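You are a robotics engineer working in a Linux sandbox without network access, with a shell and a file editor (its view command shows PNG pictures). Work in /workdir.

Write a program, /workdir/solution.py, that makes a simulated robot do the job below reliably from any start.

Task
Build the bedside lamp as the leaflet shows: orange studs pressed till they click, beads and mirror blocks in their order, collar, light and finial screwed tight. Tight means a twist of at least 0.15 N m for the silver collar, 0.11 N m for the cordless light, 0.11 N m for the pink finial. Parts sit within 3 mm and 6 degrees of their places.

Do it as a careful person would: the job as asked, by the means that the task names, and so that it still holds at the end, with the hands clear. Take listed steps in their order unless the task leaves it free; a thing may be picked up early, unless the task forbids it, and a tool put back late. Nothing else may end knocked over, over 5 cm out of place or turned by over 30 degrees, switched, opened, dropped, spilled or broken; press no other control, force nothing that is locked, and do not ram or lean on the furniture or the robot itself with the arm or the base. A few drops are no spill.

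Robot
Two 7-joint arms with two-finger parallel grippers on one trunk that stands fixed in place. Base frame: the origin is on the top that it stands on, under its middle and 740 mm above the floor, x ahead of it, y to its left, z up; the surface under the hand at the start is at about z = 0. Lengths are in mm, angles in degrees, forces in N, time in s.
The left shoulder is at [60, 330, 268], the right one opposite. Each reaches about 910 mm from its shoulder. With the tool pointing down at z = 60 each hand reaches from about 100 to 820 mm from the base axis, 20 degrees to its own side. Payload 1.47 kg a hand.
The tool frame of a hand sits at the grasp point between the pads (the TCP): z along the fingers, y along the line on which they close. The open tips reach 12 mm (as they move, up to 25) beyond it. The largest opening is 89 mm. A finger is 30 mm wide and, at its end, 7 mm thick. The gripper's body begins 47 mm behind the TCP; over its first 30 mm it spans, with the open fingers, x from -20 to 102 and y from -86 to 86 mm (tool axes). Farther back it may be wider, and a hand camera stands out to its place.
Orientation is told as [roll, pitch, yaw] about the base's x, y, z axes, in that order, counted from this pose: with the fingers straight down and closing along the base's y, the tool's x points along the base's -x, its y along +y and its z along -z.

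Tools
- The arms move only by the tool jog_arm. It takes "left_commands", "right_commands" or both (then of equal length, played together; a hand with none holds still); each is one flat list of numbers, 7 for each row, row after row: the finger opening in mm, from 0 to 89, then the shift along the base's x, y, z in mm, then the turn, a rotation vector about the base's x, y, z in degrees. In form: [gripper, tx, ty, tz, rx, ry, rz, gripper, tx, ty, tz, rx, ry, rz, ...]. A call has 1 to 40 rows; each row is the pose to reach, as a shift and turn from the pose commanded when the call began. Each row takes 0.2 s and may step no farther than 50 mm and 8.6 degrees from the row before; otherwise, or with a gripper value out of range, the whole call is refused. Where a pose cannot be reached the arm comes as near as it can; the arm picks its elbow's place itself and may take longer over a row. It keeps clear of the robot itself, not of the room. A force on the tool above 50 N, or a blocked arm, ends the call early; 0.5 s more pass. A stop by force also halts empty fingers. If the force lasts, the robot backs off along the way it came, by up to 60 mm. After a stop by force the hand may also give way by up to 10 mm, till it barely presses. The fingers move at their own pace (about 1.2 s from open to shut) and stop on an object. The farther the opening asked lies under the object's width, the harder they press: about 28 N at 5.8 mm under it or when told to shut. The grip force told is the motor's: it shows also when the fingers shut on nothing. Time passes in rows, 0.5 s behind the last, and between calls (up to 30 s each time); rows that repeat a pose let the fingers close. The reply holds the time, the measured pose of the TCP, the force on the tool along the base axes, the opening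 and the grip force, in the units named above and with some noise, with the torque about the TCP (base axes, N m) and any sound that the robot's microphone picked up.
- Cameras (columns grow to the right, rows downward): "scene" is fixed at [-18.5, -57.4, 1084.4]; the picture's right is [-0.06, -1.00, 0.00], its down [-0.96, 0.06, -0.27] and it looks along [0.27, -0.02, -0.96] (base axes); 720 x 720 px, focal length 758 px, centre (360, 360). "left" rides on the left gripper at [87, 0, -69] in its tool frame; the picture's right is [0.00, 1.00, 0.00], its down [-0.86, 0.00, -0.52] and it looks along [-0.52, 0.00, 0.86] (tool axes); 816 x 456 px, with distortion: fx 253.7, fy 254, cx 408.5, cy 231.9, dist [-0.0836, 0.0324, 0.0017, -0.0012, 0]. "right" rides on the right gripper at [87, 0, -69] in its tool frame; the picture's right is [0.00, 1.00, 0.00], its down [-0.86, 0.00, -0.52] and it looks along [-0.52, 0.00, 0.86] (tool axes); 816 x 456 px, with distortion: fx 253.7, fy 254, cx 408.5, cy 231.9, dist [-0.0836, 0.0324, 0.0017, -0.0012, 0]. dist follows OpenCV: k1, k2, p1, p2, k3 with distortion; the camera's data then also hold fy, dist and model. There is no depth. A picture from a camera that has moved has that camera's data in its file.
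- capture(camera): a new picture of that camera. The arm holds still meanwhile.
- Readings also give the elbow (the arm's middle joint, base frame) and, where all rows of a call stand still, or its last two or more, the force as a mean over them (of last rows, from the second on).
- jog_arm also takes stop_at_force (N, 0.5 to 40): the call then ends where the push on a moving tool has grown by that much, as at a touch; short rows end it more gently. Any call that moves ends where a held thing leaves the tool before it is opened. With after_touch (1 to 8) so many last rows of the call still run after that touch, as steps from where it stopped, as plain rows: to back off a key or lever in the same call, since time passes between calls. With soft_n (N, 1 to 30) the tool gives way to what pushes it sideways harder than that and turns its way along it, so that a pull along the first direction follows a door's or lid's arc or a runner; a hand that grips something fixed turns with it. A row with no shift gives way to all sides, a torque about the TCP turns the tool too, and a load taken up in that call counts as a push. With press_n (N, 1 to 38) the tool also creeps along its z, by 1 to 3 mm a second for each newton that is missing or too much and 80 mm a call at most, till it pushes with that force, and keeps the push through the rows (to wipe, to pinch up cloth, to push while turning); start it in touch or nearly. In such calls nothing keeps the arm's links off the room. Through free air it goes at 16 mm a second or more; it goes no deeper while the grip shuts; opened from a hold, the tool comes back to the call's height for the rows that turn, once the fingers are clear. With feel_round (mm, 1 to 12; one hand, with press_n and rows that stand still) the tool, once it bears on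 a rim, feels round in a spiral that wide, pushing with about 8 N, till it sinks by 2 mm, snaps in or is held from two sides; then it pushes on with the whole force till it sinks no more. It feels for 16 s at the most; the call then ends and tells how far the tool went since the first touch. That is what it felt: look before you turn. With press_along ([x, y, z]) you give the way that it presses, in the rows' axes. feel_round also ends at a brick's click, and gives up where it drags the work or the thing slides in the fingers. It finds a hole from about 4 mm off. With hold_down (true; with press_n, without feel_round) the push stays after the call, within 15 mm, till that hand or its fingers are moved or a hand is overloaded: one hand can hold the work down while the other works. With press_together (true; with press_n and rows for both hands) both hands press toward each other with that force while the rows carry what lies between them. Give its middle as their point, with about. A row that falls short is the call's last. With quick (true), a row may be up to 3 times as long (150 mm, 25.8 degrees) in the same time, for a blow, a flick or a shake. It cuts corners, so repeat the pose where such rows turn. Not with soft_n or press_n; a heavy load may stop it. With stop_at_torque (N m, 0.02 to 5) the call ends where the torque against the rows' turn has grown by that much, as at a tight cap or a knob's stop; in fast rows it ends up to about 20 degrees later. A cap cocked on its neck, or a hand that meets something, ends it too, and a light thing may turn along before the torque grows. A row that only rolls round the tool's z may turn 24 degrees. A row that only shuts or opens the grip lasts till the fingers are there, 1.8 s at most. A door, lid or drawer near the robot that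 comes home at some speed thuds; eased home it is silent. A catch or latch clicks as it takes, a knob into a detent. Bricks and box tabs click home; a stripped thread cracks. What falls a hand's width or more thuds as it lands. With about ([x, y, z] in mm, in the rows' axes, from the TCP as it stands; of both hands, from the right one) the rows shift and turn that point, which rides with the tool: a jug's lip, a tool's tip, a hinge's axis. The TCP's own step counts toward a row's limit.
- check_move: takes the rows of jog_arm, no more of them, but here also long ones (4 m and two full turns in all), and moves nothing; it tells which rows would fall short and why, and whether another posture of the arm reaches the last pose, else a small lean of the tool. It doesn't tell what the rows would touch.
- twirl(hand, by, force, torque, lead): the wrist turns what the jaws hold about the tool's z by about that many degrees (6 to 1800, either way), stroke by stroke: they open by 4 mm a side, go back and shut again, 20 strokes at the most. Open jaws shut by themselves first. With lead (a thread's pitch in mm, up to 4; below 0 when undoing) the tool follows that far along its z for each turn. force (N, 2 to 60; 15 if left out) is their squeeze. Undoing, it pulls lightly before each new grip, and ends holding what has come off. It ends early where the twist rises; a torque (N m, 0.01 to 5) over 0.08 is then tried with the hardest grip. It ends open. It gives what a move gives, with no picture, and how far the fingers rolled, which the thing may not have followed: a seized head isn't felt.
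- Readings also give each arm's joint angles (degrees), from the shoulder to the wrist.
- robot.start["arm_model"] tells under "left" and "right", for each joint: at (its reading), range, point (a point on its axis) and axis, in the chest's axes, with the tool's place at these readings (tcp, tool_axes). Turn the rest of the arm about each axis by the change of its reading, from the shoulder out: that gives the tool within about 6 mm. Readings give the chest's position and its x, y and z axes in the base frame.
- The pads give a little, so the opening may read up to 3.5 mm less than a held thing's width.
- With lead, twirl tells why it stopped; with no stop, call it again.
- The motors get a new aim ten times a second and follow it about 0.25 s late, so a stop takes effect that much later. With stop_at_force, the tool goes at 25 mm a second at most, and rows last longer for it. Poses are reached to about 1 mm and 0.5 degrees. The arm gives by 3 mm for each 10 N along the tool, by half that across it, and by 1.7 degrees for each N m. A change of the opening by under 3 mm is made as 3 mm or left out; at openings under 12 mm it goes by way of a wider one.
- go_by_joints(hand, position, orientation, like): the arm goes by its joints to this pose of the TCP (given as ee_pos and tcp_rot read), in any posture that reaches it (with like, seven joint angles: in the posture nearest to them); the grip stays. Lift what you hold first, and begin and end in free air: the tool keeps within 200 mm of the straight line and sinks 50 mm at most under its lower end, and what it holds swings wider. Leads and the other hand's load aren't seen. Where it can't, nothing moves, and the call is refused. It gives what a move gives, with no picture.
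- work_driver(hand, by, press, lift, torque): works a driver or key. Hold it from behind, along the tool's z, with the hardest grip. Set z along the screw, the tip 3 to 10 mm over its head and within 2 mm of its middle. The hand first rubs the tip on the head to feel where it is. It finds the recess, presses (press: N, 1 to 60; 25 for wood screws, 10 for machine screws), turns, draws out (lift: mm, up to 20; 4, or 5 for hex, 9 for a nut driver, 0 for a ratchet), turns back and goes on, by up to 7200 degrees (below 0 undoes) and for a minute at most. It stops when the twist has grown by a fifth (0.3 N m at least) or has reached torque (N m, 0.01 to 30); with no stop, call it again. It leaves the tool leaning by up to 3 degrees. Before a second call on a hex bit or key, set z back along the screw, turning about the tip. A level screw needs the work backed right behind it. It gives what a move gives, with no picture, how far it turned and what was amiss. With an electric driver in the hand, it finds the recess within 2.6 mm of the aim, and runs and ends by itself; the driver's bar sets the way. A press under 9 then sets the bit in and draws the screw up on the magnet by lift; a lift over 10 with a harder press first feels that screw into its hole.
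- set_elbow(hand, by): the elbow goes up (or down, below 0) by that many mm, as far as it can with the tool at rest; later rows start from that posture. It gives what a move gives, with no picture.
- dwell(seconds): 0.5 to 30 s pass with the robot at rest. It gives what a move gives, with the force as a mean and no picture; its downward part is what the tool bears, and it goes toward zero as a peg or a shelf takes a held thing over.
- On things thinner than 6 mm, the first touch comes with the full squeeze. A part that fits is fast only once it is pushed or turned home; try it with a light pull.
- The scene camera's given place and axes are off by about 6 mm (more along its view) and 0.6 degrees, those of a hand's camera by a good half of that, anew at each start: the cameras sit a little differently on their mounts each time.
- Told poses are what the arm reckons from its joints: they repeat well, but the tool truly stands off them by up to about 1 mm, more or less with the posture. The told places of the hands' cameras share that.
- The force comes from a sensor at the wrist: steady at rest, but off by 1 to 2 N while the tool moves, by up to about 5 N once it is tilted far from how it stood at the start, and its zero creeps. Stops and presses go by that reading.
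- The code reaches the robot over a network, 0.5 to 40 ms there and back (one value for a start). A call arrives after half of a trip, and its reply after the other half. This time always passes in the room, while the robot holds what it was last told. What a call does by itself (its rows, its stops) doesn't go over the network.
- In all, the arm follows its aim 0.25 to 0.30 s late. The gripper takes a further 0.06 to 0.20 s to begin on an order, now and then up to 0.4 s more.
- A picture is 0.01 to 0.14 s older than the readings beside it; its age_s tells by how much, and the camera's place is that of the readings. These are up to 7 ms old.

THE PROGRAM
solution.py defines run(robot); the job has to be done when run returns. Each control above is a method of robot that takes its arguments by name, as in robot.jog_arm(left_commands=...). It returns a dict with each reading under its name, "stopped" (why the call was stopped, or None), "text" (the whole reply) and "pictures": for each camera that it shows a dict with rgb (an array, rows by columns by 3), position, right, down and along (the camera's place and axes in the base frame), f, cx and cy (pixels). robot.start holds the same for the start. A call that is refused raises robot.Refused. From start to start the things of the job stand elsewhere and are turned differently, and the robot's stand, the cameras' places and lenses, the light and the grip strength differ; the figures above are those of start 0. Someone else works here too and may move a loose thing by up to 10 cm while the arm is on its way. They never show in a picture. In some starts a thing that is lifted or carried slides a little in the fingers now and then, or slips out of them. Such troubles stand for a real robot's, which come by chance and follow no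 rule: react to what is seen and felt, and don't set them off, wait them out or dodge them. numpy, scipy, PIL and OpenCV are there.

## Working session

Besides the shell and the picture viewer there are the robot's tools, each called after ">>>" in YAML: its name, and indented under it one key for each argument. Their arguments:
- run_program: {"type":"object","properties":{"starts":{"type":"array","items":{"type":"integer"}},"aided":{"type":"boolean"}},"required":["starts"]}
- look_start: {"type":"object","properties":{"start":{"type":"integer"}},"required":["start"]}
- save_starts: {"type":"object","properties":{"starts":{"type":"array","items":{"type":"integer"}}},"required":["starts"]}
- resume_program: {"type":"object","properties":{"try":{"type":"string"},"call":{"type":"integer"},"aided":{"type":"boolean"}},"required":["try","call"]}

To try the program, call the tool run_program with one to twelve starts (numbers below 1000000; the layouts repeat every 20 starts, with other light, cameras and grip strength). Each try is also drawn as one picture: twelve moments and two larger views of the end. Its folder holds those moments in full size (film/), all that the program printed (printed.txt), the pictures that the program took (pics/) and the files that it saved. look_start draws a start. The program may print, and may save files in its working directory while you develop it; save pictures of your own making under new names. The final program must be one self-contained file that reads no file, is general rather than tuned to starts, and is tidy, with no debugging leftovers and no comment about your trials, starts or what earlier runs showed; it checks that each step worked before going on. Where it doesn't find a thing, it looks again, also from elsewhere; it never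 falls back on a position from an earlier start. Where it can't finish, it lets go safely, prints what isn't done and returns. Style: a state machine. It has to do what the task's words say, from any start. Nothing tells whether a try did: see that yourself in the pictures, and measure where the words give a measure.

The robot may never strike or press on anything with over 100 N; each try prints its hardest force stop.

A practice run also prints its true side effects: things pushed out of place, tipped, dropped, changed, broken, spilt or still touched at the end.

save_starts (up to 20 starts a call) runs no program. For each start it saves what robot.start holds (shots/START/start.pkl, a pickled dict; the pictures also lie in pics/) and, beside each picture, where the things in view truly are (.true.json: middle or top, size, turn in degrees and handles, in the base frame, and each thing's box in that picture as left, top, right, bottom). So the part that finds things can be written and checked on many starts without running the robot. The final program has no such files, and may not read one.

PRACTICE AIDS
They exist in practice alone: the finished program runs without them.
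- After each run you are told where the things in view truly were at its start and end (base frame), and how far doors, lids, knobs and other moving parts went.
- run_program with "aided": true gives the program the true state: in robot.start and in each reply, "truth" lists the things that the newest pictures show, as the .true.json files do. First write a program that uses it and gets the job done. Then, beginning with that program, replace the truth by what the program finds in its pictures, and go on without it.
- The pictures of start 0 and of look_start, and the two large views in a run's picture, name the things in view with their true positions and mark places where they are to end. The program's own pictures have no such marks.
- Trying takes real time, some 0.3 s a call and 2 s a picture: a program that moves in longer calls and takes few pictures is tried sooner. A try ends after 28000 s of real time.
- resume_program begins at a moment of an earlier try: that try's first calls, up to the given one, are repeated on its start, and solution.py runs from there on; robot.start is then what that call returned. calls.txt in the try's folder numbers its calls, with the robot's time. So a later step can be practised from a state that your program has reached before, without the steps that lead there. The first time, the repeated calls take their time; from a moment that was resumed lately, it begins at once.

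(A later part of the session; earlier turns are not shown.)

>>> run_program:
  starts: [20,21,22,23,27,30,31,32,33,34,37,38]
  aided: true

```text
start 20: the program ran to its end; ended at 1059 s after 780 calls; force stops 2, the hardest at 50 N; side effects: none; picture: runs/016_start20/film.png
truly, at the start (base frame, mm): lamp base middle [392.0, -53.0, 93.0], turned -45.0 degrees; black bead middle [271.0, 321.0, 17.0], turned -154.0 degrees; mirror block middle [439.0, 188.0, 24.0], turned -124.0 degrees; pink bead middle [218.0, -6.0, 17.0], turned 21.0 degrees; mirror block middle [324.0, 130.0, 24.0], turned 0.0 degrees; blue bead middle [183.0, -154.0, 13.0], turned -90.0 degrees; mirror block middle [390.0, 95.0, 24.0], turned 177.0 degrees; black bead middle [403.0, 266.0, 17.0], turned -40.0 degrees; lamp shade middle [391.0, -424.0, 51.0], turned -146.0 degrees; orange gem stud middle [282.0, -274.0, 19.0], turned 90.0 degrees; orange gem stud middle [173.0, 20.0, 9.0], turned 35.0 degrees; orange gem stud middle [296.0, 23.0, 19.0], turned -5.0 degrees; orange gem stud middle [358.0, -184.0, 19.0], turned -32.0 degrees; silver collar middle [217.0, -451.0, 22.0], turned 150.0 degrees; cordless light middle [472.0, -186.0, 31.0], turned 170.0 degrees; pink finial middle [369.0, 185.0, 21.0], turned -119.0 degrees
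truly, at the end (base frame, mm): lamp base middle [396.0, -53.0, 93.0], turned -45.0 degrees; black bead middle [271.0, 321.0, 17.0], turned -154.0 degrees; mirror block middle [439.0, 188.0, 24.0], turned -124.0 degrees; pink bead middle [396.0, -53.0, 79.0], turned -3.0 degrees; mirror block middle [396.0, -53.0, 100.0], turned -44.0 degrees; blue bead middle [183.0, -154.0, 13.0], turned -90.0 degrees; mirror block middle [396.0, -53.0, 59.0], turned 134.0 degrees; black bead middle [396.0, -53.0, 38.0], turned -65.0 degrees; lamp shade middle [391.0, -424.0, 51.0], turned -146.0 degrees; orange gem stud middle [447.0, -53.0, 41.0], turned 38.0 degrees; orange gem stud middle [345.0, -54.0, 41.0], turned -2.0 degrees; orange gem stud middle [396.0, -3.0, 41.0], turned -127.0 degrees; orange gem stud middle [396.0, -104.0, 41.0], turned 2.0 degrees; silver collar middle [217.0, -451.0, 22.0], turned 150.0 degrees; cordless light middle [472.0, -178.0, 29.0], turned 91.0 degrees; pink finial middle [369.0, 185.0, 21.0], turned -119.0 degrees
Step 4: the right hand cannot rise.
Step 9: no arm can get there.
Step 9: no arm can get there.
Step 9: no arm can get there.
Step 9: no arm can get there.
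Step 9: no arm can get there.
Step 9: no arm can get there.
Step 9: no arm can get there.
Step 9: no arm can get there.
Step 9: no arm can get there.
Step 9: no arm can get there.
Step 9: no arm can get there.
Step 9: no arm can get there.
Step 9: no arm can get there.
Step 9: no arm can get there.
Step 9: no arm can get there.
Not done: blue bead, mirror block, black bead, silver collar, cordless light, lamp shade, pink finial.
real time 3439 pictures 126

start 21: the program ran to its end; ended at 823 s after 634 calls; force stops 3, the hardest at 50 N; side effects: none; picture: runs/016_start21/film.png
truly, at the start (base frame, mm): lamp base middle [366.0, 56.0, 93.0], turned -92.0 degrees; black bead middle [70.0, 59.0, 7.0], turned 153.0 degrees; mirror block middle [290.0, 403.0, 24.0], turned -88.0 degrees; pink bead middle [160.0, 227.0, 17.0], turned 61.0 degrees; mirror block middle [304.0, 334.0, 24.0], turned -14.0 degrees; blue bead middle [190.0, -26.0, 17.0], turned -1.0 degrees; mirror block middle [345.0, 138.0, 24.0], turned -178.0 degrees; black bead middle [347.0, 233.0, 17.0], turned 3.0 degrees; lamp shade middle [317.0, -318.0, 51.0], turned 129.0 degrees; orange gem stud middle [207.0, -149.0, 19.0], turned 32.0 degrees; orange gem stud middle [155.0, -181.0, 19.0], turned 21.0 degrees; orange gem stud middle [194.0, 38.0, 19.0], turned -131.0 degrees; orange gem stud middle [352.0, -103.0, 19.0], turned 15.0 degrees; silver collar middle [442.0, -152.0, 22.0], turned 115.0 degrees; cordless light middle [428.0, -40.0, 31.0], turned -106.0 degrees; pink finial middle [294.0, 248.0, 21.0], turned 21.0 degrees
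truly, at the end (base frame, mm): lamp base middle [369.0, 56.0, 93.0], turned -91.0 degrees; black bead middle [70.0, 59.0, 7.0], turned 153.0 degrees; mirror block middle [290.0, 403.0, 24.0], turned -88.0 degrees; pink bead middle [160.0, 227.0, 17.0], turned 61.0 degrees; mirror block middle [304.0, 334.0, 24.0], turned -14.0 degrees; blue bead middle [190.0, -26.0, 17.0], turned -1.0 degrees; mirror block middle [345.0, 138.0, 24.0], turned -178.0 degrees; black bead middle [347.0, 233.0, 17.0], turned 3.0 degrees; lamp shade middle [317.0, -318.0, 51.0], turned 129.0 degrees; orange gem stud middle [404.0, 19.0, 41.0], turned 25.0 degrees; orange gem stud middle [155.0, -181.0, 19.0], turned 21.0 degrees; orange gem stud middle [332.0, 20.0, 41.0], turned -52.0 degrees; orange gem stud middle [333.0, 92.0, 41.0], turned -46.0 degrees; silver collar middle [442.0, -152.0, 22.0], turned 115.0 degrees; cordless light middle [421.0, -37.0, 29.0], turned 163.0 degrees; pink finial middle [294.0, 248.0, 21.0], turned 21.0 degrees
Step 4: no arm can get there.
Step 4: no arm can get there.
Step 4: no arm can get there.
Step 4: no arm can get there.
Step 4: no arm can get there.
Step 4: no arm can get there.
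Step 4: no arm can get there.
Step 4: no arm can get there.
Step 4: no arm can get there.
Step 4: no arm can get there.
Step 4: no arm can get there.
Step 4: no arm can get there.
Step 4: no arm can get there.
Step 4: no arm can get there.
Step 4: no arm can get there.
Not done: orange stud, black bead, mirror block, pink bead, mirror block, blue bead, mirror block, black bead, silver collar, cordless light, lamp shade, pink finial.
real time 2977 pictures 91

start 22: the program ran to its end; ended at 879 s after 643 calls; force stops 0; side effects: none; picture: runs/016_start22/film.png
truly, at the start (base frame, mm): lamp base middle [395.0, -30.0, 93.0], turned 149.0 degrees; black bead middle [283.0, -61.0, 17.0], turned 131.0 degrees; mirror block middle [370.0, 259.0, 24.0], turned 45.0 degrees; pink bead middle [184.0, 260.0, 14.0], turned 76.0 degrees; mirror block middle [474.0, 298.0, 24.0], turned 40.0 degrees; blue bead middle [250.0, 15.0, 17.0], turned 93.0 degrees; mirror block middle [367.0, 114.0, 24.0], turned -60.0 degrees; black bead middle [308.0, 355.0, 17.0], turned 130.0 degrees; lamp shade middle [395.0, -285.0, 51.0], turned -90.0 degrees; orange gem stud middle [168.0, 82.0, 9.0], turned 119.0 degrees; orange gem stud middle [142.0, -22.0, 9.0], turned 107.0 degrees; orange gem stud middle [267.0, -309.0, 19.0], turned -55.0 degrees; orange gem stud middle [497.0, -280.0, 19.0], turned 25.0 degrees; silver collar middle [365.0, -384.0, 22.0], turned -51.0 degrees; cordless light middle [376.0, -139.0, 31.0], turned 119.0 degrees; pink finial middle [495.0, 62.0, 21.0], turned -159.0 degrees
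truly, at the end (base frame, mm): lamp base middle [397.0, -31.0, 93.0], turned 150.0 degrees; black bead middle [397.0, -31.0, 39.0], turned 129.0 degrees; mirror block middle [370.0, 259.0, 24.0], turned 45.0 degrees; pink bead middle [185.0, 259.0, 14.0], turned 75.0 degrees; mirror block middle [474.0, 298.0, 24.0], turned 40.0 degrees; blue bead middle [250.0, 15.0, 17.0], turned 93.0 degrees; mirror block middle [397.0, -30.0, 59.0], turned -30.0 degrees; black bead middle [308.0, 355.0, 17.0], turned 130.0 degrees; lamp shade middle [395.0, -285.0, 51.0], turned -90.0 degrees; orange gem stud middle [384.0, 18.0, 41.0], turned 179.0 degrees; orange gem stud middle [348.0, -44.0, 41.0], turned 107.0 degrees; orange gem stud middle [411.0, -80.0, 42.0], turned 143.0 degrees; orange gem stud middle [446.0, -18.0, 41.0], turned -172.0 degrees; silver collar middle [365.0, -384.0, 22.0], turned -51.0 degrees; cordless light middle [370.0, -143.0, 29.0], turned -151.0 degrees; pink finial middle [495.0, 62.0, 21.0], turned -159.0 degrees
Step 3: the right hand cannot rise.
Step 7: no arm can get there.
Step 7: no arm can get there.
Step 7: no arm can get there.
Step 7: no arm can get there.
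Step 7: no arm can get there.
Step 7: no arm can get there.
Step 7: no arm can get there.
Step 7: no arm can get there.
Step 7: no arm can get there.
Step 7: no arm can get there.
Step 7: no arm can get there.
Step 7: no arm can get there.
Step 7: no arm can get there.
Step 7: no arm can get there.
Step 7: no arm can get there.
Not done: pink bead, mirror block, blue bead, mirror block, black bead, silver collar, cordless light, lamp shade, pink finial.
real time 2883 pictures 102

start 23: the program ran to its end; ended at 821 s after 579 calls; force stops 0; side effects: none; picture: runs/016_start23/film.png
truly, at the start (base frame, mm): lamp base middle [393.0, 17.0, 93.0], turned 12.0 degrees; black bead middle [55.0, 74.0, 7.0], turned 170.0 degrees; mirror block middle [407.0, 354.0, 24.0], turned -69.0 degrees; pink bead middle [201.0, 31.0, 17.0], turned -9.0 degrees; mirror block middle [493.0, 190.0, 24.0], turned 60.0 degrees; blue bead middle [218.0, 112.0, 17.0], turned 67.0 degrees; mirror block middle [310.0, 156.0, 24.0], turned 99.0 degrees; black bead middle [458.0, 275.0, 17.0], turned 116.0 degrees; lamp shade middle [242.0, -359.0, 51.0], turned -8.0 degrees; orange gem stud middle [161.0, -256.0, 9.0], turned 12.0 degrees; orange gem stud middle [241.0, -71.0, 19.0], turned 75.0 degrees; orange gem stud middle [168.0, -116.0, 8.0], turned -59.0 degrees; orange gem stud middle [412.0, -152.0, 19.0], turned -91.0 degrees; silver collar middle [375.0, -110.0, 22.0], turned 81.0 degrees; cordless light middle [472.0, -124.0, 31.0], turned 70.0 degrees; pink finial middle [485.0, -14.0, 21.0], turned 136.0 degrees
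truly, at the end (base frame, mm): lamp base middle [394.0, 18.0, 93.0], turned 12.0 degrees; black bead middle [55.0, 74.0, 7.0], turned 170.0 degrees; mirror block middle [407.0, 354.0, 24.0], turned -69.0 degrees; pink bead middle [201.0, 31.0, 17.0], turned -9.0 degrees; mirror block middle [493.0, 190.0, 24.0], turned 60.0 degrees; blue bead middle [218.0, 112.0, 17.0], turned 67.0 degrees; mirror block middle [310.0, 156.0, 24.0], turned 99.0 degrees; black bead middle [458.0, 275.0, 17.0], turned 116.0 degrees; lamp shade middle [242.0, -359.0, 51.0], turned -8.0 degrees; orange gem stud middle [161.0, -256.0, 9.0], turned 12.0 degrees; orange gem stud middle [422.0, 60.0, 41.0], turned 119.0 degrees; orange gem stud middle [366.0, -24.0, 42.0], turned 144.0 degrees; orange gem stud middle [351.0, 46.0, 41.0], turned -121.0 degrees; silver collar middle [375.0, -110.0, 22.0], turned 81.0 degrees; cordless light middle [465.0, -120.0, 29.0], turned 149.0 degrees; pink finial middle [485.0, -14.0, 21.0], turned 136.0 degrees
Step 2: the right hand cannot rise.
Step 3: the right hand cannot rise.
Step 4: no arm can get there.
Step 4: no arm can get there.
Step 4: no arm can get there.
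Step 4: no arm can get there.
Step 4: no arm can get there.
Step 4: no arm can get there.
Step 4: no arm can get there.
Step 4: no arm can get there.
Step 4: no arm can get there.
Step 4: no arm can get there.
Step 4: no arm can get there.
Step 4: no arm can get there.
Step 4: no arm can get there.
Step 4: no arm can get there.
Step 4: no arm can get there.
Not done: orange stud, black bead, mirror block, pink bead, mirror block, blue bead, mirror block, black bead, silver collar, cordless light, lamp shade, pink finial.
real time 2657 pictures 79

start 27: the program ran to its end; ended at 1682 s after 1282 calls; force stops 1, the hardest at 58 N; side effects: none; picture: runs/016_start27/film.png
truly, at the start (base frame, mm): lamp base middle [378.0, 78.0, 93.0], turned -56.0 degrees; black bead middle [219.0, 272.0, 17.0], turned -124.0 degrees; mirror block middle [357.0, 371.0, 24.0], turned 28.0 degrees; pink bead middle [206.0, 341.0, 17.0], turned -166.0 degrees; mirror block middle [402.0, 424.0, 24.0], turned -56.0 degrees; blue bead middle [119.0, 120.0, 7.0], turned -163.0 degrees; mirror block middle [373.0, 239.0, 24.0], turned -103.0 degrees; black bead middle [345.0, 306.0, 17.0], turned -25.0 degrees; lamp shade middle [450.0, -261.0, 51.0], turned -110.0 degrees; orange gem stud middle [284.0, 39.0, 19.0], turned -140.0 degrees; orange gem stud middle [309.0, -31.0, 19.0], turned 9.0 degrees; orange gem stud middle [303.0, -129.0, 19.0], turned 81.0 degrees; orange gem stud middle [273.0, -311.0, 19.0], turned -40.0 degrees; silver collar middle [322.0, -285.0, 22.0], turned 152.0 degrees; cordless light middle [481.0, -63.0, 31.0], turned -101.0 degrees; pink finial middle [500.0, 338.0, 21.0], turned 104.0 degrees
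truly, at the end (base frame, mm): lamp base middle [378.0, 72.0, 93.0], turned -60.0 degrees; black bead middle [219.0, 272.0, 17.0], turned -124.0 degrees; mirror block middle [378.0, 72.0, 100.0], turned -51.0 degrees; pink bead middle [379.0, 72.0, 79.0], turned -77.0 degrees; mirror block middle [378.0, 72.0, 128.0], turned -37.0 degrees; blue bead middle [119.0, 120.0, 7.0], turned -163.0 degrees; mirror block middle [378.0, 72.0, 59.0], turned -152.0 degrees; black bead middle [378.0, 72.0, 38.0], turned -53.0 degrees; lamp shade middle [450.0, -261.0, 51.0], turned -110.0 degrees; orange gem stud middle [329.0, 86.0, 41.0], turned -140.0 degrees; orange gem stud middle [392.0, 121.0, 41.0], turned 14.0 degrees; orange gem stud middle [365.0, 23.0, 41.0], turned 63.0 degrees; orange gem stud middle [427.0, 59.0, 41.0], turned -32.0 degrees; silver collar middle [322.0, -285.0, 22.0], turned 153.0 degrees; cordless light middle [322.0, -132.0, 47.0], turned -113.0 degrees; pink finial middle [500.0, 338.0, 21.0], turned 104.0 degrees
Step 4: the orange stud does not show in its place.
Step 4: the orange stud does not show in its place.
Step 4: the orange stud does not show in its place.
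Step 4: the orange stud does not show in its place.
Step 7: no arm can get there.
Step 7: no arm can get there.
Step 7: no arm can get there.
Step 8: the mirror block does not show in its place.
Step 8: the left hand did not get through.
Step 8: the mirror block does not show in its place.
Step 8: the left hand did not get through.
Step 8: the mirror block is not where it was.
Step 8: the left hand did not get through.
Step 8: the mirror block is not where it was.
Step 8: the mirror block is not where it was.
Step 8: the mirror block is not where it was.
Step 8: the mirror block is not where it was.
Step 8: the mirror block is not where it was.
Step 8: the mirror block is not where it was.
Step 8: the mirror block is not where it was.
Not done: mirror block, blue bead, mirror block, black bead, silver collar, cordless light, lamp shade, pink finial.
real time 4941 pictures 253

start 30: the program ran to its end; ended at 1745 s after 1262 calls; force stops 0; side effects: none; picture: runs/016_start30/film.png
truly, at the start (base frame, mm): lamp base middle [269.0, 36.0, 93.0], turned -109.0 degrees; black bead middle [56.0, 152.0, 7.0], turned 20.0 degrees; mirror block middle [384.0, -117.0, 24.0], turned -16.0 degrees; pink bead middle [2.0, 209.0, 7.0], turned 97.0 degrees; mirror block middle [272.0, 298.0, 24.0], turned 64.0 degrees; blue bead middle [86.0, 29.0, 7.0], turned 71.0 degrees; mirror block middle [293.0, 202.0, 24.0], turned 42.0 degrees; black bead middle [348.0, 141.0, 17.0], turned -112.0 degrees; lamp shade middle [321.0, -299.0, 51.0], turned 87.0 degrees; orange gem stud middle [230.0, -260.0, 19.0], turned -147.0 degrees; orange gem stud middle [128.0, -166.0, 9.0], turned 104.0 degrees; orange gem stud middle [115.0, -128.0, 9.0],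 turned 97.0 degrees; orange gem stud middle [271.0, -446.0, 19.0], turned -25.0 degrees; silver collar middle [282.0, -399.0, 22.0], turned 39.0 degrees; cordless light middle [348.0, -180.0, 31.0], turned 160.0 degrees; pink finial middle [339.0, 275.0, 21.0], turned 26.0 degrees
truly, at the end (base frame, mm): lamp base middle [270.0, 37.0, 93.0], turned -109.0 degrees; black bead middle [56.0, 152.0, 7.0], turned 20.0 degrees; mirror block middle [270.0, 37.0, 59.0], turned -20.0 degrees; pink bead middle [270.0, 37.0, 79.0], turned 57.0 degrees; mirror block middle [269.0, 37.0, 141.0], turned 70.0 degrees; blue bead middle [270.0, 37.0, 120.0], turned 103.0 degrees; mirror block middle [270.0, 37.0, 100.0], turned 70.0 degrees; black bead middle [270.0, 37.0, 38.0], turned -134.0 degrees; lamp shade middle [321.0, -299.0, 51.0], turned 87.0 degrees; orange gem stud middle [316.0, 59.0, 41.0], turned 113.0 degrees; orange gem stud middle [224.0, 15.0, 41.0], turned 164.0 degrees; orange gem stud middle [248.0, 83.0, 41.0], turned -8.0 degrees; orange gem stud middle [292.0, -9.0, 41.0], turned 141.0 degrees; silver collar middle [282.0, -399.0, 22.0], turned 39.0 degrees; cordless light middle [351.0, -172.0, 29.0], turned 72.0 degrees; pink finial middle [339.0, 275.0, 21.0], turned 26.0 degrees
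Step 1: the kit does not show.
Step 1: the fingers did not close on the orange stud.
Step 3: the orange stud is not where it was.
Step 3: the orange stud is not where it was.
Step 4: the orange stud is not where it was.
Step 4: the orange stud is not where it was.
Step 7: no arm can get there.
Step 7: no arm can get there.
Step 7: no arm can get there.
Step 11: no arm can get there.
Step 11: no arm can get there.
Step 11: no arm can get there.
Step 11: no arm can get there.
Step 11: no arm can get there.
Step 11: no arm can get there.
Step 11: no arm can get there.
Step 11: no arm can get there.
Step 11: no arm can get there.
Step 11: no arm can get there.
Step 11: no arm can get there.
Step 11: no arm can get there.
Step 11: no arm can get there.
Step 11: no arm can get there.
Step 11: no arm can get there.
Not done: black bead, silver collar, cordless light, lamp shade, pink finial.
real time 4972 pictures 206

start 31: the program ran to its end; ended at 1101 s after 865 calls; force stops 1, the hardest at 50 N; side effects: none; picture: runs/016_start31/film.png
truly, at the start (base frame, mm): lamp base middle [314.0, 32.0, 93.0], turned 88.0 degrees; black bead middle [249.0, 349.0, 17.0], turned 116.0 degrees; mirror block middle [394.0, 334.0, 24.0], turned -148.0 degrees; pink bead middle [180.0, 189.0, 13.0], turned -101.0 degrees; mirror block middle [397.0, 236.0, 24.0], turned 46.0 degrees; blue bead middle [86.0, 192.0, 7.0], turned -118.0 degrees; mirror block middle [401.0, -34.0, 24.0], turned 180.0 degrees; black bead middle [471.0, 88.0, 17.0], turned -59.0 degrees; lamp shade middle [416.0, -370.0, 51.0], turned 4.0 degrees; orange gem stud middle [173.0, -225.0, 9.0], turned 2.0 degrees; orange gem stud middle [219.0, 13.0, 19.0], turned -105.0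 degrees; orange gem stud middle [157.0, -29.0, 9.0], turned -64.0 degrees; orange gem stud middle [497.0, -224.0, 19.0], turned 115.0 degrees; silver collar middle [377.0, -170.0, 22.0], turned -135.0 degrees; cordless light middle [444.0, -93.0, 31.0], turned 118.0 degrees; pink finial middle [394.0, 102.0, 21.0], turned -4.0 degrees
truly, at the end (base frame, mm): lamp base middle [315.0, 32.0, 93.0], turned 88.0 degrees; black bead middle [249.0, 349.0, 17.0], turned 116.0 degrees; mirror block middle [394.0, 334.0, 24.0], turned -148.0 degrees; pink bead middle [180.0, 189.0, 13.0], turned -101.0 degrees; mirror block middle [397.0, 236.0, 24.0], turned 46.0 degrees; blue bead middle [86.0, 192.0, 7.0], turned -118.0 degrees; mirror block middle [315.0, 33.0, 59.0], turned -92.0 degrees; black bead middle [315.0, 32.0, 39.0], turned -69.0 degrees; lamp shade middle [416.0, -370.0, 51.0], turned 4.0 degrees; orange gem stud middle [349.0, -5.0, 41.0], turned -48.0 degrees; orange gem stud middle [352.0, 66.0, 42.0], turned 37.0 degrees; orange gem stud middle [280.0, 69.0, 41.0], turned -27.0 degrees; orange gem stud middle [277.0, -3.0, 41.0], turned 115.0 degrees; silver collar middle [377.0, -170.0, 22.0], turned -135.0 degrees; cordless light middle [444.0, -93.0, 31.0], turned 120.0 degrees; pink finial middle [394.0, 102.0, 21.0], turned -4.0 degrees
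Step 3: no arm can get there.
Step 3: no arm can get there.
Step 3: no arm can get there.
Step 4: no arm can get there.
Step 4: no arm can get there.
Step 4: no arm can get there.
Step 4: no arm can get there.
Step 4: no arm can get there.
Step 4: no arm can get there.
Step 4: no arm can get there.
Step 4: no arm can get there.
Step 7: no arm can get there.
Step 7: no arm can get there.
Step 7: no arm can get there.
Step 7: no arm can get there.
Step 7: no arm can get there.
Step 7: no arm can get there.
Step 7: no arm can get there.
Step 7: no arm can get there.
Step 7: no arm can get there.
Step 7: no arm can get there.
Step 7: no arm can get there.
Step 7: no arm can get there.
Step 7: no arm can get there.
Step 7: no arm can get there.
Step 7: no arm can get there.
Not done: pink bead, mirror block, blue bead, mirror block, black bead, silver collar, cordless light, lamp shade, pink finial.
real time 3273 pictures 127

start 32: the program ran to its end; ended at 2355 s after 1846 calls; force stops 3, the hardest at 50 N; side effects: none; picture: runs/016_start32/film.png
truly, at the start (base frame, mm): lamp base middle [440.0, 137.0, 93.0], turned 11.0 degrees; black bead middle [270.0, -87.0, 17.0], turned 161.0 degrees; mirror block middle [406.0, -135.0, 24.0], turned 169.0 degrees; pink bead middle [229.0, 281.0, 17.0], turned -145.0 degrees; mirror block middle [317.0, 77.0, 24.0], turned 106.0 degrees; blue bead middle [235.0, 163.0, 17.0], turned 11.0 degrees; mirror block middle [480.0, -49.0, 24.0], turned 122.0 degrees; black bead middle [340.0, 225.0, 17.0], turned -11.0 degrees; lamp shade middle [436.0, -457.0, 51.0], turned -16.0 degrees; orange gem stud middle [146.0, 59.0, 8.0], turned -135.0 degrees; orange gem stud middle [189.0, -80.0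, 19.0], turned 99.0 degrees; orange gem stud middle [308.0, -226.0, 19.0], turned -7.0 degrees; orange gem stud middle [319.0, -344.0, 19.0], turned -4.0 degrees; silver collar middle [393.0, -209.0, 22.0], turned 90.0 degrees; cordless light middle [399.0, -284.0, 31.0], turned 0.0 degrees; pink finial middle [319.0, -4.0, 21.0], turned 139.0 degrees
truly, at the end (base frame, mm): lamp base middle [446.0, 138.0, 93.0], turned 9.0 degrees; black bead middle [271.0, -87.0, 17.0], turned 161.0 degrees; mirror block middle [446.0, 139.0, 128.0], turned 12.0 degrees; pink bead middle [446.0, 139.0, 79.0], turned -148.0 degrees; mirror block middle [446.0, 138.0, 59.0], turned -170.0 degrees; blue bead middle [446.0, 139.0, 148.0], turned -15.0 degrees; mirror block middle [446.0, 139.0, 100.0], turned 102.0 degrees; black bead middle [446.0, 138.0, 38.0], turned -8.0 degrees; lamp shade middle [436.0, -457.0, 51.0], turned -16.0 degrees; orange gem stud middle [405.0, 168.0, 42.0], turned 112.0 degrees; orange gem stud middle [476.0, 180.0, 41.0], turned 70.0 degrees; orange gem stud middle [416.0, 97.0, 42.0], turned 96.0 degrees; orange gem stud middle [488.0, 108.0, 42.0], turned 81.0 degrees; silver collar middle [393.0, -209.0, 22.0], turned 90.0 degrees; cordless light middle [398.0, -291.0, 29.0], turned -107.0 degrees; pink finial middle [300.0, 28.0, 21.0], turned 155.0 degrees
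Step 2: the orange stud is not where it was.
Step 2: the right hand cannot rise.
Step 2: the right hand cannot rise.
Step 2: the right hand cannot rise.
Step 2: the right hand cannot rise.
Step 2: the left hand cannot rise.
Step 3: the left hand cannot rise.
Step 4: the right hand cannot rise.
Step 4: the right hand cannot rise.
Step 4: the left hand cannot rise.
Step 8: the mirror block does not show in its place.
Step 8: the mirror block does not show in its place.
Step 8: the mirror block is not where it was.
Step 9: the blue bead does not show in its place.
Step 9: the blue bead does not show in its place.
Step 9: the blue bead does not show in its place.
Step 9: the blue bead does not show in its place.
Step 9: the blue bead does not show in its place.
Step 9: the blue bead does not show in its place.
Step 9: the blue bead does not show in its place.
Step 9: the blue bead does not show in its place.
Step 9: the blue bead does not show in its place.
Step 9: the blue bead does not show in its place.
Step 9: the blue bead does not show in its place.
Step 9: the blue bead does not show in its place.
Step 9: the blue bead does not show in its place.
Step 9: the blue bead does not show in its place.
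Step 9: the blue bead does not show in its place.
Not done: blue bead, mirror block, black bead, silver collar, cordless light, lamp shade, pink finial.
real time 7075 pictures 371

start 33: the program ran to its end; ended at 985 s after 776 calls; force stops 3, the hardest at 50 N; side effects: none; picture: runs/016_start33/film.png
truly, at the start (base frame, mm): lamp base middle [315.0, 91.0, 93.0], turned 119.0 degrees; black bead middle [193.0, 395.0, 17.0], turned -30.0 degrees; mirror block middle [483.0, 253.0, 24.0], turned 12.0 degrees; pink bead middle [291.0, 368.0, 17.0], turned -171.0 degrees; mirror block middle [465.0, 152.0, 24.0], turned -63.0 degrees; blue bead middle [205.0, 273.0, 17.0], turned -48.0 degrees; mirror block middle [464.0, -6.0, 24.0], turned 135.0 degrees; black bead middle [320.0, 193.0, 17.0], turned -153.0 degrees; lamp shade middle [395.0, -311.0, 51.0], turned -74.0 degrees; orange gem stud middle [182.0, -224.0, 19.0], turned 17.0 degrees; orange gem stud middle [221.0, 42.0, 19.0], turned -19.0 degrees; orange gem stud middle [262.0, -236.0, 19.0], turned -63.0 degrees; orange gem stud middle [234.0, -345.0, 19.0], turned 101.0 degrees; silver collar middle [324.0, -181.0, 22.0], turned 138.0 degrees; cordless light middle [459.0, -101.0, 31.0], turned -18.0 degrees; pink finial middle [411.0, 306.0, 21.0], turned 180.0 degrees
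truly, at the end (base frame, mm): lamp base middle [317.0, 92.0, 93.0], turned 119.0 degrees; black bead middle [193.0, 395.0, 17.0], turned -30.0 degrees; mirror block middle [483.0, 253.0, 24.0], turned 12.0 degrees; pink bead middle [291.0, 368.0, 17.0], turned -171.0 degrees; mirror block middle [465.0, 152.0, 24.0], turned -63.0 degrees; blue bead middle [205.0, 273.0, 17.0], turned -48.0 degrees; mirror block middle [464.0, -6.0, 24.0], turned 135.0 degrees; black bead middle [320.0, 193.0, 17.0], turned -153.0 degrees; lamp shade middle [395.0, -311.0, 51.0], turned -74.0 degrees; orange gem stud middle [182.0, -224.0, 19.0], turned 17.0 degrees; orange gem stud middle [331.0, 140.0, 41.0], turned -43.0 degrees; orange gem stud middle [268.0, 105.0, 42.0], turned -22.0 degrees; orange gem stud middle [303.0, 43.0, 41.0], turned 22.0 degrees; silver collar middle [324.0, -181.0, 22.0], turned 138.0 degrees; cordless light middle [462.0, -93.0, 29.0], turned 72.0 degrees; pink finial middle [411.0, 306.0, 21.0], turned 180.0 degrees
Step 2: the left hand cannot rise.
Step 3: no arm can get there.
Step 3: no arm can get there.
Step 3: no arm can get there.
Step 3: no arm can get there.
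Step 3: no arm can get there.
Step 3: no arm can get there.
Step 3: no arm can get there.
Step 4: no arm can get there.
Step 4: no arm can get there.
Step 4: no arm can get there.
Step 4: no arm can get there.
Step 4: no arm can get there.
Step 4: no arm can get there.
Step 4: no arm can get there.
Step 4: no arm can get there.
Step 4: no arm can get there.
Step 4: no arm can get there.
Step 4: no arm can get there.
Step 4: no arm can get there.
Step 4: no arm can get there.
Step 4: no arm can get there.
Step 4: no arm can get there.
Not done: orange stud, black bead, mirror block, pink bead, mirror block, blue bead, mirror block, black bead, silver collar, cordless light, lamp shade, pink finial.
real time 3090 pictures 105

start 34: the program ran to its end; ended at 1759 s after 1212 calls; force stops 0; side effects: none; picture: runs/016_start34/film.png
truly, at the start (base frame, mm): lamp base middle [423.0, 99.0, 93.0], turned 156.0 degrees; black bead middle [304.0, 13.0, 17.0], turned -21.0 degrees; mirror block middle [370.0, 451.0, 24.0], turned 79.0 degrees; pink bead middle [300.0, 170.0, 17.0], turned -101.0 degrees; mirror block middle [315.0, 448.0, 24.0], turned -106.0 degrees; blue bead middle [236.0, 466.0, 17.0], turned 21.0 degrees; mirror block middle [346.0, 269.0, 24.0], turned -121.0 degrees; black bead middle [425.0, 415.0, 17.0], turned 168.0 degrees; lamp shade middle [436.0, -206.0, 51.0], turned 177.0 degrees; orange gem stud middle [176.0, 99.0, 9.0], turned -103.0 degrees; orange gem stud middle [217.0, 57.0, 19.0], turned -173.0 degrees; orange gem stud middle [200.0, -3.0, 19.0], turned -80.0 degrees; orange gem stud middle [289.0, -304.0, 19.0], turned 163.0 degrees; silver collar middle [337.0, -73.0, 22.0], turned 154.0 degrees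; cordless light middle [484.0, -30.0, 31.0], turned -88.0 degrees; pink finial middle [493.0, 297.0, 21.0], turned -141.0 degrees
truly, at the end (base frame, mm): lamp base middle [428.0, 100.0, 93.0], turned 163.0 degrees; black bead middle [428.0, 101.0, 39.0], turned -10.0 degrees; mirror block middle [428.0, 100.0, 100.0], turned 74.0 degrees; pink bead middle [427.0, 100.0, 79.0], turned -91.0 degrees; mirror block middle [427.0, 100.0, 141.0], turned -106.0 degrees; blue bead middle [428.0, 100.0, 120.0], turned -46.0 degrees; mirror block middle [427.0, 101.0, 59.0], turned -103.0 degrees; black bead middle [427.0, 100.0, 161.0], turned 131.0 degrees; lamp shade middle [436.0, -206.0, 51.0], turned 177.0 degrees; orange gem stud middle [383.0, 76.0, 41.0], turned -54.0 degrees; orange gem stud middle [404.0, 145.0, 41.0], turned -144.0 degrees; orange gem stud middle [452.0, 55.0, 41.0], turned -48.0 degrees; orange gem stud middle [472.0, 124.0, 41.0], turned 120.0 degrees; silver collar middle [428.0, 100.0, 180.0], turned 140.0 degrees; cordless light middle [428.0, 100.0, 221.0], turned 66.0 degrees; pink finial middle [493.0, 297.0, 21.0], turned -141.0 degrees
Step 1: the left hand cannot rise.
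Step 2: the right hand cannot rise.
Step 13: the cordless light does not show in its place.
Step 13: the cordless light does not show in its place.
Step 13: the cordless light is not where it was.
Step 13: the left hand did not get through.
Step 13: the cordless light is not where it was.
Step 13: the left hand did not get through.
Step 13: the left hand did not get through.
Step 13: the left hand did not get through.
Step 13: the cordless light is not where it was.
Step 13: the left hand did not get through.
Step 13: the cordless light does not show in its place.
Step 13: the cordless light is not where it was.
Step 13: the cordless light does not show in its place.
Step 13: the cordless light does not show in its place.
Step 13: the cordless light does not show in its place.
Not done: cordless light, lamp shade, pink finial.
real time 5704 pictures 257

start 37: the program ran to its end; ended at 769 s after 590 calls; force stops 1, the hardest at 50 N; side effects: none; picture: runs/016_start37/film.png
truly, at the start (base frame, mm): lamp base middle [438.0, 51.0, 93.0], turned 109.0 degrees; black bead middle [254.0, 236.0, 17.0], turned 30.0 degrees; mirror block middle [331.0, 97.0, 24.0], turned 29.0 degrees; pink bead middle [240.0, 354.0, 17.0], turned 40.0 degrees; mirror block middle [475.0, 162.0, 24.0], turned -135.0 degrees; blue bead middle [178.0, 212.0, 14.0], turned 58.0 degrees; mirror block middle [427.0, 302.0, 24.0], turned -34.0 degrees; black bead middle [354.0, 162.0, 17.0], turned 62.0 degrees; lamp shade middle [335.0, -373.0, 51.0], turned -74.0 degrees; orange gem stud middle [154.0, 128.0, 9.0], turned -14.0 degrees; orange gem stud middle [195.0, -224.0, 19.0], turned -122.0 degrees; orange gem stud middle [175.0, -154.0, 9.0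], turned 166.0 degrees; orange gem stud middle [350.0, -101.0, 19.0], turned -128.0 degrees; silver collar middle [493.0, -231.0, 22.0], turned 159.0 degrees; cordless light middle [338.0, -172.0, 31.0], turned -31.0 degrees; pink finial middle [345.0, 301.0, 21.0], turned -2.0 degrees
truly, at the end (base frame, mm): lamp base middle [441.0, 51.0, 93.0], turned 109.0 degrees; black bead middle [254.0, 236.0, 17.0], turned 30.0 degrees; mirror block middle [331.0, 97.0, 24.0], turned 29.0 degrees; pink bead middle [241.0, 354.0, 17.0], turned 40.0 degrees; mirror block middle [476.0, 162.0, 24.0], turned -135.0 degrees; blue bead middle [178.0, 213.0, 14.0], turned 58.0 degrees; mirror block middle [427.0, 302.0, 24.0], turned -34.0 degrees; black bead middle [355.0, 162.0, 17.0], turned 62.0 degrees; lamp shade middle [336.0, -373.0, 51.0], turned -74.0 degrees; orange gem stud middle [395.0, 73.0, 41.0], turned -83.0 degrees; orange gem stud middle [195.0, -224.0, 19.0], turned -122.0 degrees; orange gem stud middle [418.0, 5.0, 41.0], turned -157.0 degrees; orange gem stud middle [463.0, 96.0, 41.0], turned 106.0 degrees; silver collar middle [493.0, -231.0, 22.0], turned 159.0 degrees; cordless light middle [334.0, -178.0, 29.0], turned -131.0 degrees; pink finial middle [345.0, 301.0, 21.0], turned -2.0 degrees
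Step 2: the right hand cannot rise.
Step 4: no arm can get there.
Step 4: no arm can get there.
Step 4: no arm can get there.
Step 4: no arm can get there.
Step 4: no arm can get there.
Step 4: no arm can get there.
Step 4: no arm can get there.
Step 4: no arm can get there.
Step 4: no arm can get there.
Step 4: no arm can get there.
Step 4: no arm can get there.
Step 4: no arm can get there.
Step 4: no arm can get there.
Step 4: no arm can get there.
Step 4: no arm can get there.
Not done: orange stud, black bead, mirror block, pink bead, mirror block, blue bead, mirror block, black bead, silver collar, cordless light, lamp shade, pink finial.
real time 2717 pictures 85

start 38: the program ran to its end; ended at 1913 s after 1530 calls; force stops 3, the hardest at 50 N; side effects: none; picture: runs/016_start38/film.png
truly, at the start (base frame, mm): lamp base middle [354.0, -92.0, 93.0], turned 9.0 degrees; black bead middle [114.0, 105.0, 7.0], turned -79.0 degrees; mirror block middle [358.0, 65.0, 24.0], turned -134.0 degrees; pink bead middle [298.0, 41.0, 17.0], turned 153.0 degrees; mirror block middle [404.0, 225.0, 24.0], turned -113.0 degrees; blue bead middle [281.0, 296.0, 17.0], turned -111.0 degrees; mirror block middle [484.0, -64.0, 24.0], turned 100.0 degrees; black bead middle [427.0, 156.0, 17.0], turned -32.0 degrees; lamp shade middle [433.0, -418.0, 51.0], turned -119.0 degrees; orange gem stud middle [206.0, 35.0, 19.0], turned 75.0 degrees; orange gem stud middle [271.0, -199.0, 19.0], turned 65.0 degrees; orange gem stud middle [267.0, -146.0, 19.0], turned -7.0 degrees; orange gem stud middle [255.0, -429.0, 19.0], turned -123.0 degrees; silver collar middle [138.0, -445.0, 12.0], turned -15.0 degrees; cordless light middle [395.0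, -238.0, 31.0], turned 3.0 degrees; pink finial middle [338.0, 161.0, 21.0], turned -47.0 degrees
truly, at the end (base frame, mm): lamp base middle [357.0, -94.0, 93.0], turned 10.0 degrees; black bead middle [114.0, 105.0, 7.0], turned -79.0 degrees; mirror block middle [358.0, 65.0, 24.0], turned -134.0 degrees; pink bead middle [357.0, -94.0, 80.0], turned 149.0 degrees; mirror block middle [404.0, 225.0, 24.0], turned -113.0 degrees; blue bead middle [281.0, 296.0, 17.0], turned -111.0 degrees; mirror block middle [357.0, -94.0, 59.0], turned 97.0 degrees; black bead middle [357.0, -93.0, 39.0], turned -57.0 degrees; lamp shade middle [433.0, -418.0, 51.0], turned -119.0 degrees; orange gem stud middle [386.0, -52.0, 41.0], turned 35.0 degrees; orange gem stud middle [327.0, -135.0, 41.0], turned 158.0 degrees; orange gem stud middle [315.0, -64.0, 41.0], turned -2.0 degrees; orange gem stud middle [398.0, -123.0, 41.0], turned -44.0 degrees; silver collar middle [138.0, -445.0, 12.0], turned -15.0 degrees; cordless light middle [394.0, -231.0, 29.0], turned 93.0 degrees; pink finial middle [338.0, 161.0, 21.0], turned -47.0 degrees
Step 3: the left hand cannot rise.
Step 4: the stud did not find its pin.
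Step 4: the orange stud does not show in its place.
Step 7: the pink bead does not show in its place.
Step 7: the pink bead does not show in its place.
Step 7: the pink bead does not show in its place.
Step 7: the pink bead does not show in its place.
Step 7: the pink bead does not show in its place.
Step 7: the pink bead does not show in its place.
Step 7: the pink bead does not show in its place.
Step 7: the pink bead does not show in its place.
Step 7: the pink bead does not show in its place.
Step 7: the pink bead does not show in its place.
Step 7: the pink bead does not show in its place.
Step 7: the pink bead does not show in its place.
Step 7: the pink bead does not show in its place.
Step 7: the pink bead does not show in its place.
Step 7: the pink bead does not show in its place.
Not done: pink bead, mirror block, blue bead, mirror block, black bead, silver collar, cordless light, lamp shade, pink finial.
real time 5239 pictures 320
```

```bash
cd /workdir
grep -h "travel failed\|way in refused\|refused" runs/016*/trace.txt | cut -c1-60 | sort | uniq -c | sort -rn | head -8; for s in 21 22; do echo == $s; n=$(grep -n "no arm can" runs/016_start$s/trace.txt | head -1 | cut -d: -f1); sed -n "$((n-16)),$((n+6))p" runs/016_start$s/trace.txt | cut -c1-150; done
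```

```text
    695    travel failed go_by_joints was refused
    695     refused go_by_joints it found no way there; nothing move
     50    travel failed no free way for the left arm
      7    travel failed no free way for the right arm
      6    way in refused [ 161. -257.   30.] [ 69.   6.   2. 113.  
      4    way in refused [ 160. -257.   30.] [ 69.   6.   2. 113.  
      4    way in refused [ 160. -257.   30.] [ 67.  12.   2. 105.  
      3    way in refused [ 160. -255.   30.] [66. 34.  2. 69. 17. 8
== 21
      . r jog_a  [ 186.9 -192.9  112.7] [  0 -20 160] F [0 0 0] w 88.8    
    examine #59 orange stud [ 155.  -180.9   10. ] tilt 0 yaw 0 score 0.64 [(0, 61), (90, 39), (180, 39), (90, 35), (90, 31)] err [0.  0.1 0. ] true t
STATE pick 3 sb 0 t 2206 488
      . r jog_a  [ 229.1 -208.1  235.9] [  0 -20 160] F [0 0 0] w 88.8    
      . r go_by  [ 249.9 -520.1  400.1] [  0   0 160] F [0 0 0] w 88.8 [-46 -38   0 121   0  97 -26]   
      . l go_by  [447.  211.8 342.6] [  0   0 160] F [0 0 0] w 30.8 [ 16 -14   1 113   0  81  -3]   
    refused go_by_joints it found no way there; nothing moved [ 16.3 -14.3   0.6 113.1   0.2  81.2  -2.9] [79.47618141365433, 9.341563458812294, 0.000
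   travel failed go_by_joints was refused
    refused go_by_joints it found no way there; nothing moved [ 16.3 -14.3   0.6 113.1   0.2  81.2  -2.9] [79.47582412721799, 9.341462777746779, 0.001
   travel failed go_by_joints was refused
    refused go_by_joints it found no way there; nothing moved [ 16.3 -14.3   0.6 113.1   0.2  81.2  -2.9] [79.47685111073586, 9.341745245436094, 8.218
   travel failed go_by_joints was refused
    refused go_by_joints it found no way there; nothing moved [ 16.3 -14.3   0.6 113.1   0.2  81.2  -2.9] [79.47591340120587, 9.341450060131455, 0.001
   travel failed go_by_joints was refused
    refused go_by_joints it found no way there; nothing moved [ 16.3 -14.3   0.6 113.1   0.2  81.2  -2.9] [79.47646877321004, 9.341526171810672, 0.001
   travel failed go_by_joints was refused
SETBACK no arm can get there
STATE recover 3 sb 1 t 2224 496
      . l jog_a  [447.  210.  342.6] [  0   0 160] F [0 0 0] w 30.8    
STATE choose 3 sb 1 t 2227 498
STATE examine 3 sb 1 t 2227 498
      . l go_by  [249.2 520.1 400.5] [   0    0 -160] F [0 0 0] w 30.8 [-46 -38   0 122   0  96 -26]   
      . r go_by  [ 141.4 -103.2  236.2] [  0 -20 -80] F [0 0 0] w 88.8 [ 75 -30   2 142  -7  86 -22]   
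== 22
    examine #73 pink bead [188.5 259.8   9.2] tilt 31 yaw -159 score 0.61 [(31, 84), (31, 83), (31, 83), (0, -11), (90, -13)] err [0.2 0.8 0.7] true t
STATE pick 6 sb 0 t 2118 537
      . l jog_a  [217.1  75.3 236.4] [  1 -40 100] F [ 0 -1 -1] w 88.7    
      . l go_by  [249.3 520.2 399.9] [   0    0 -160] F [0 0 0] w 88.7 [-46 -38   1 122   0  96 -26]   
      . r go_by  [ 487.7 -202.8  364.1] [ -2  -1 170] F [1 0 0] w 88.7 [ 12  -5   3 100   3  86  25]   
    refused go_by_joints it found no way there; nothing moved [ 12.3  -5.4   2.8 100.5   2.6  85.5  25. ] [75.38835121585701, 27.444612536932087, 0.84
   travel failed go_by_joints was refused
    refused go_by_joints it found no way there; nothing moved [ 12.3  -5.4   2.8 100.5   2.6  85.5  25. ] [74.33143672223753, 28.236833700519195, 0.58
   travel failed go_by_joints was refused
      . r go_by  [191.1 259.8 236.1] [ 0 40  0] F [0 0 1] w 88.7 [  58   42   10   63   30   94 -116]   
   way in refused [191. 260.  36.] [  60.   41.    7.   63.   31.   94. -117.]
      . r go_by  [ 330.4 -230.2  377. ] [  0   0 180] F [1 0 0] w 88.7 [ 19 -36   1 124   0  92  20]   
    refused go_by_joints it found no way there; nothing moved [ 18.7 -35.7   1.1 124.1   0.5  91.5  19.9] [77.5483233493747, 26.524240998354625, 0.002
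   travel failed go_by_joints was refused
    refused go_by_joints it found no way there; nothing moved [ 18.7 -35.7   1.1 124.1   0.5  91.5  19.9] [77.17769484212057, 26.716879677211555, 0.00
   travel failed go_by_joints was refused
SETBACK no arm can get there
STATE recover 6 sb 1 t 2153 554
      . r jog_a  [ 330.5 -230.3  377. ] [  0   0 180] F [1 0 0] w 88.7    
STATE choose 6 sb 1 t 2155 555
STATE examine 6 sb 1 t 2155 555
      . r go_by  [ 250.3 -520.5  399.9] [  0   0 160] F [1 1 0] w 88.7 [-46 -38   0 121   0  96 -26]   
      . l go_by  [265.1 259.3 236. ] [   0  -20 -180] F [1 1 2] w 88.7 [ 15 -34  -1 145   4  89  14]   
```

```bash
cd /workdir; for s in 20 22 23 33; do echo == $s; n=$(grep -n "cannot rise" runs/016_start$s/trace.txt | head -1 | cut -d: -f1); sed -n "$((n-4)),$((n+4))p" runs/016_start$s/trace.txt | cut -c1-230; done; grep -h "passed its limit" runs/016*/trace.txt | cut -c1-140
```

```text
== 20
STATE let_go 3 sb 5 t 1870 462
      . r jog_a  [451.3 -55.4  57.4] [  0   0 -30] F [0 0 0] w 30.7    
STATE check 3 sb 5 t 1882 463
      . r jog_a  [449.3 -55.8  89.1] [  0   0 -30] F [0 0 0] w 30.7    
SETBACK the right hand cannot rise
STATE recover 3 sb 6 t 1886 464
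      . r jog_a  [449.4 -55.7  89. ] [  0   0 -30] F [0 0 0] w 30.7    
      . r jog_a  [449.6 -55.4 232.4] [  0   0 -30] F [0 0 0] w 30.7    
STATE choose 3 sb 6 t 1893 467
== 22
STATE let_go 2 sb 2 t 1386 326
      . r jog_a  [410.5 -79.3  57.2] [   0    0 -105] F [0 0 0] w 30.8   pop 
STATE check 2 sb 2 t 1401 328
      . r jog_a  [410.1 -80.1  90.8] [   0    0 -105] F [0 0 0] w 30.8    
SETBACK the right hand cannot rise
STATE recover 2 sb 3 t 1404 329
      . r jog_a  [410.  -80.1  90.5] [   0    0 -105] F [0 0 0] w 30.8    
      . r jog_a  [409.9 -80.6 232.1] [   0    0 -105] F [0 0 0] w 30.8    
STATE choose 2 sb 3 t 1410 332
== 23
STATE let_go 1 sb 0 t 891 220
      . r jog_a  [352.2  46.6  58.1] [  0   0 172] F [0 0 1] w 30.7    
STATE check 1 sb 0 t 904 221
      . r jog_a  [352.   46.5  92.3] [  0   0 172] F [0 0 0] w 30.7    
SETBACK the right hand cannot rise
STATE recover 1 sb 1 t 907 222
      . r jog_a  [352.1  46.6  92.2] [  0   0 172] F [0 0 0] w 30.7    
      . r jog_a  [351.7  46.  232.9] [  0   0 172] F [0 0 0] w 30.7    
STATE choose 1 sb 1 t 912 225
== 33
STATE let_go 1 sb 7 t 1680 402
      . l jog_a  [271.4 102.1  57.1] [  0   0 135] F [0 0 0] w 30.8   pop 
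STATE check 1 sb 7 t 1690 404
      . l jog_a  [269.  105.6  91.1] [  0   0 135] F [0 0 0] w 30.8    
SETBACK the left hand cannot rise
STATE recover 1 sb 8 t 1692 405
      . l jog_a  [268.9 105.4  92.1] [  0   0 135] F [0 0 0] w 30.8    
      . l jog_a  [269.3 105.6 231.6] [  0   0 135] F [0 0 0] w 30.8    
STATE choose 1 sb 8 t 1698 408
      . r jog_a {'press_n': 38} [445.5 -54.8  57.5] [  0   0 -30] F [-1  0  2] w 16.3  row 3 (right hand): the force on the tool passed its 
      . r jog_a {'press_n': 38} [447.8 -54.2  57.7] [  0   0 -30] F [-2  0  0] w 16.3  row 3 (right hand): the force on the tool passed its 
      . l jog_a {'press_n': 34} [330.   20.3  57.9] [   0    0 -165] F [-2  2  9] w 16.3  row 2 (left hand): the force on the tool passed it
      . r jog_a {'press_n': 38} [332.2  20.4  58. ] [   0    0 -165] F [-1 -2  4] w 16.3  row 2 (right hand): the force on the tool passed i
      . r jog_a {'press_n': 38} [333.5  20.8  57.9] [   0    0 -165] F [0 0 1] w 16.3  row 2 (right hand): the force on the tool passed its 
      . l jog_a  [398.1 108.8 145.5] [   4    1 -161] F [-1  2  6] w 88.1  row 2 (left hand): the force on the tool passed its limit at 58 N
      . r jog_a {'press_n': 34} [354.6  68.   57.7] [ 0  0 13] F [0 0 3] w 16.3  row 2 (right hand): the force on the tool passed its limit 
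      . r jog_a {'press_n': 34} [398.5 166.6  57.9] [  0   0 115] F [-2 -1  2] w 16.8  row 3 (right hand): the force on the tool passed its 
      . l jog_a {'press_n': 38} [401.4 166.6  58.3] [  0   0 120] F [0 0 2] w 16.4  row 2 (left hand): the force on the tool passed its limi
      . r jog_a {'press_n': 38} [486.7 112.2  57.8] [ -1   0 -60] F [-2 -2  2] w 16.8  row 2 (right hand): the force on the tool passed its 
      . l jog_a {'press_n': 34} [268.2 103.6  57.5] [  0   0 138] F [0 1 1] w 16.4  row 3 (left hand): the force on the tool passed its limi
      . l jog_a {'press_n': 34} [268.5 103.7  57.7] [  0   0 135] F [0 1 2] w 16.4  row 2 (left hand): the force on the tool passed its limi
      . r jog_a {'press_n': 38} [267.1 107.   57.9] [  0   0 -60] F [0 0 2] w 16.4  row 3 (right hand): the force on the tool passed its lim
      . r jog_a {'press_n': 38} [417.9   5.3  57.7] [  0   0 -90] F [-2 -1  0] w 16.5  row 2 (right hand): the force on the tool passed its 
      . l jog_a {'press_n': 34} [ 325.1 -134.4   58. ] [ 0  0 15] F [0 1 1] w 16.4  row 2 (left hand): the force on the tool passed its limi
      . r jog_a {'press_n': 38} [ 324.3 -134.7   59.1] [   0    0 -165] F [0 0 1] w 16.4  row 5 (right hand): the force on the tool passed i
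      . r jog_a {'press_n': 38} [ 328.2 -132.7   59. ] [   0    0 -150] F [1 0 0] w 16.4  row 3 (right hand): the force on the tool passed i
```

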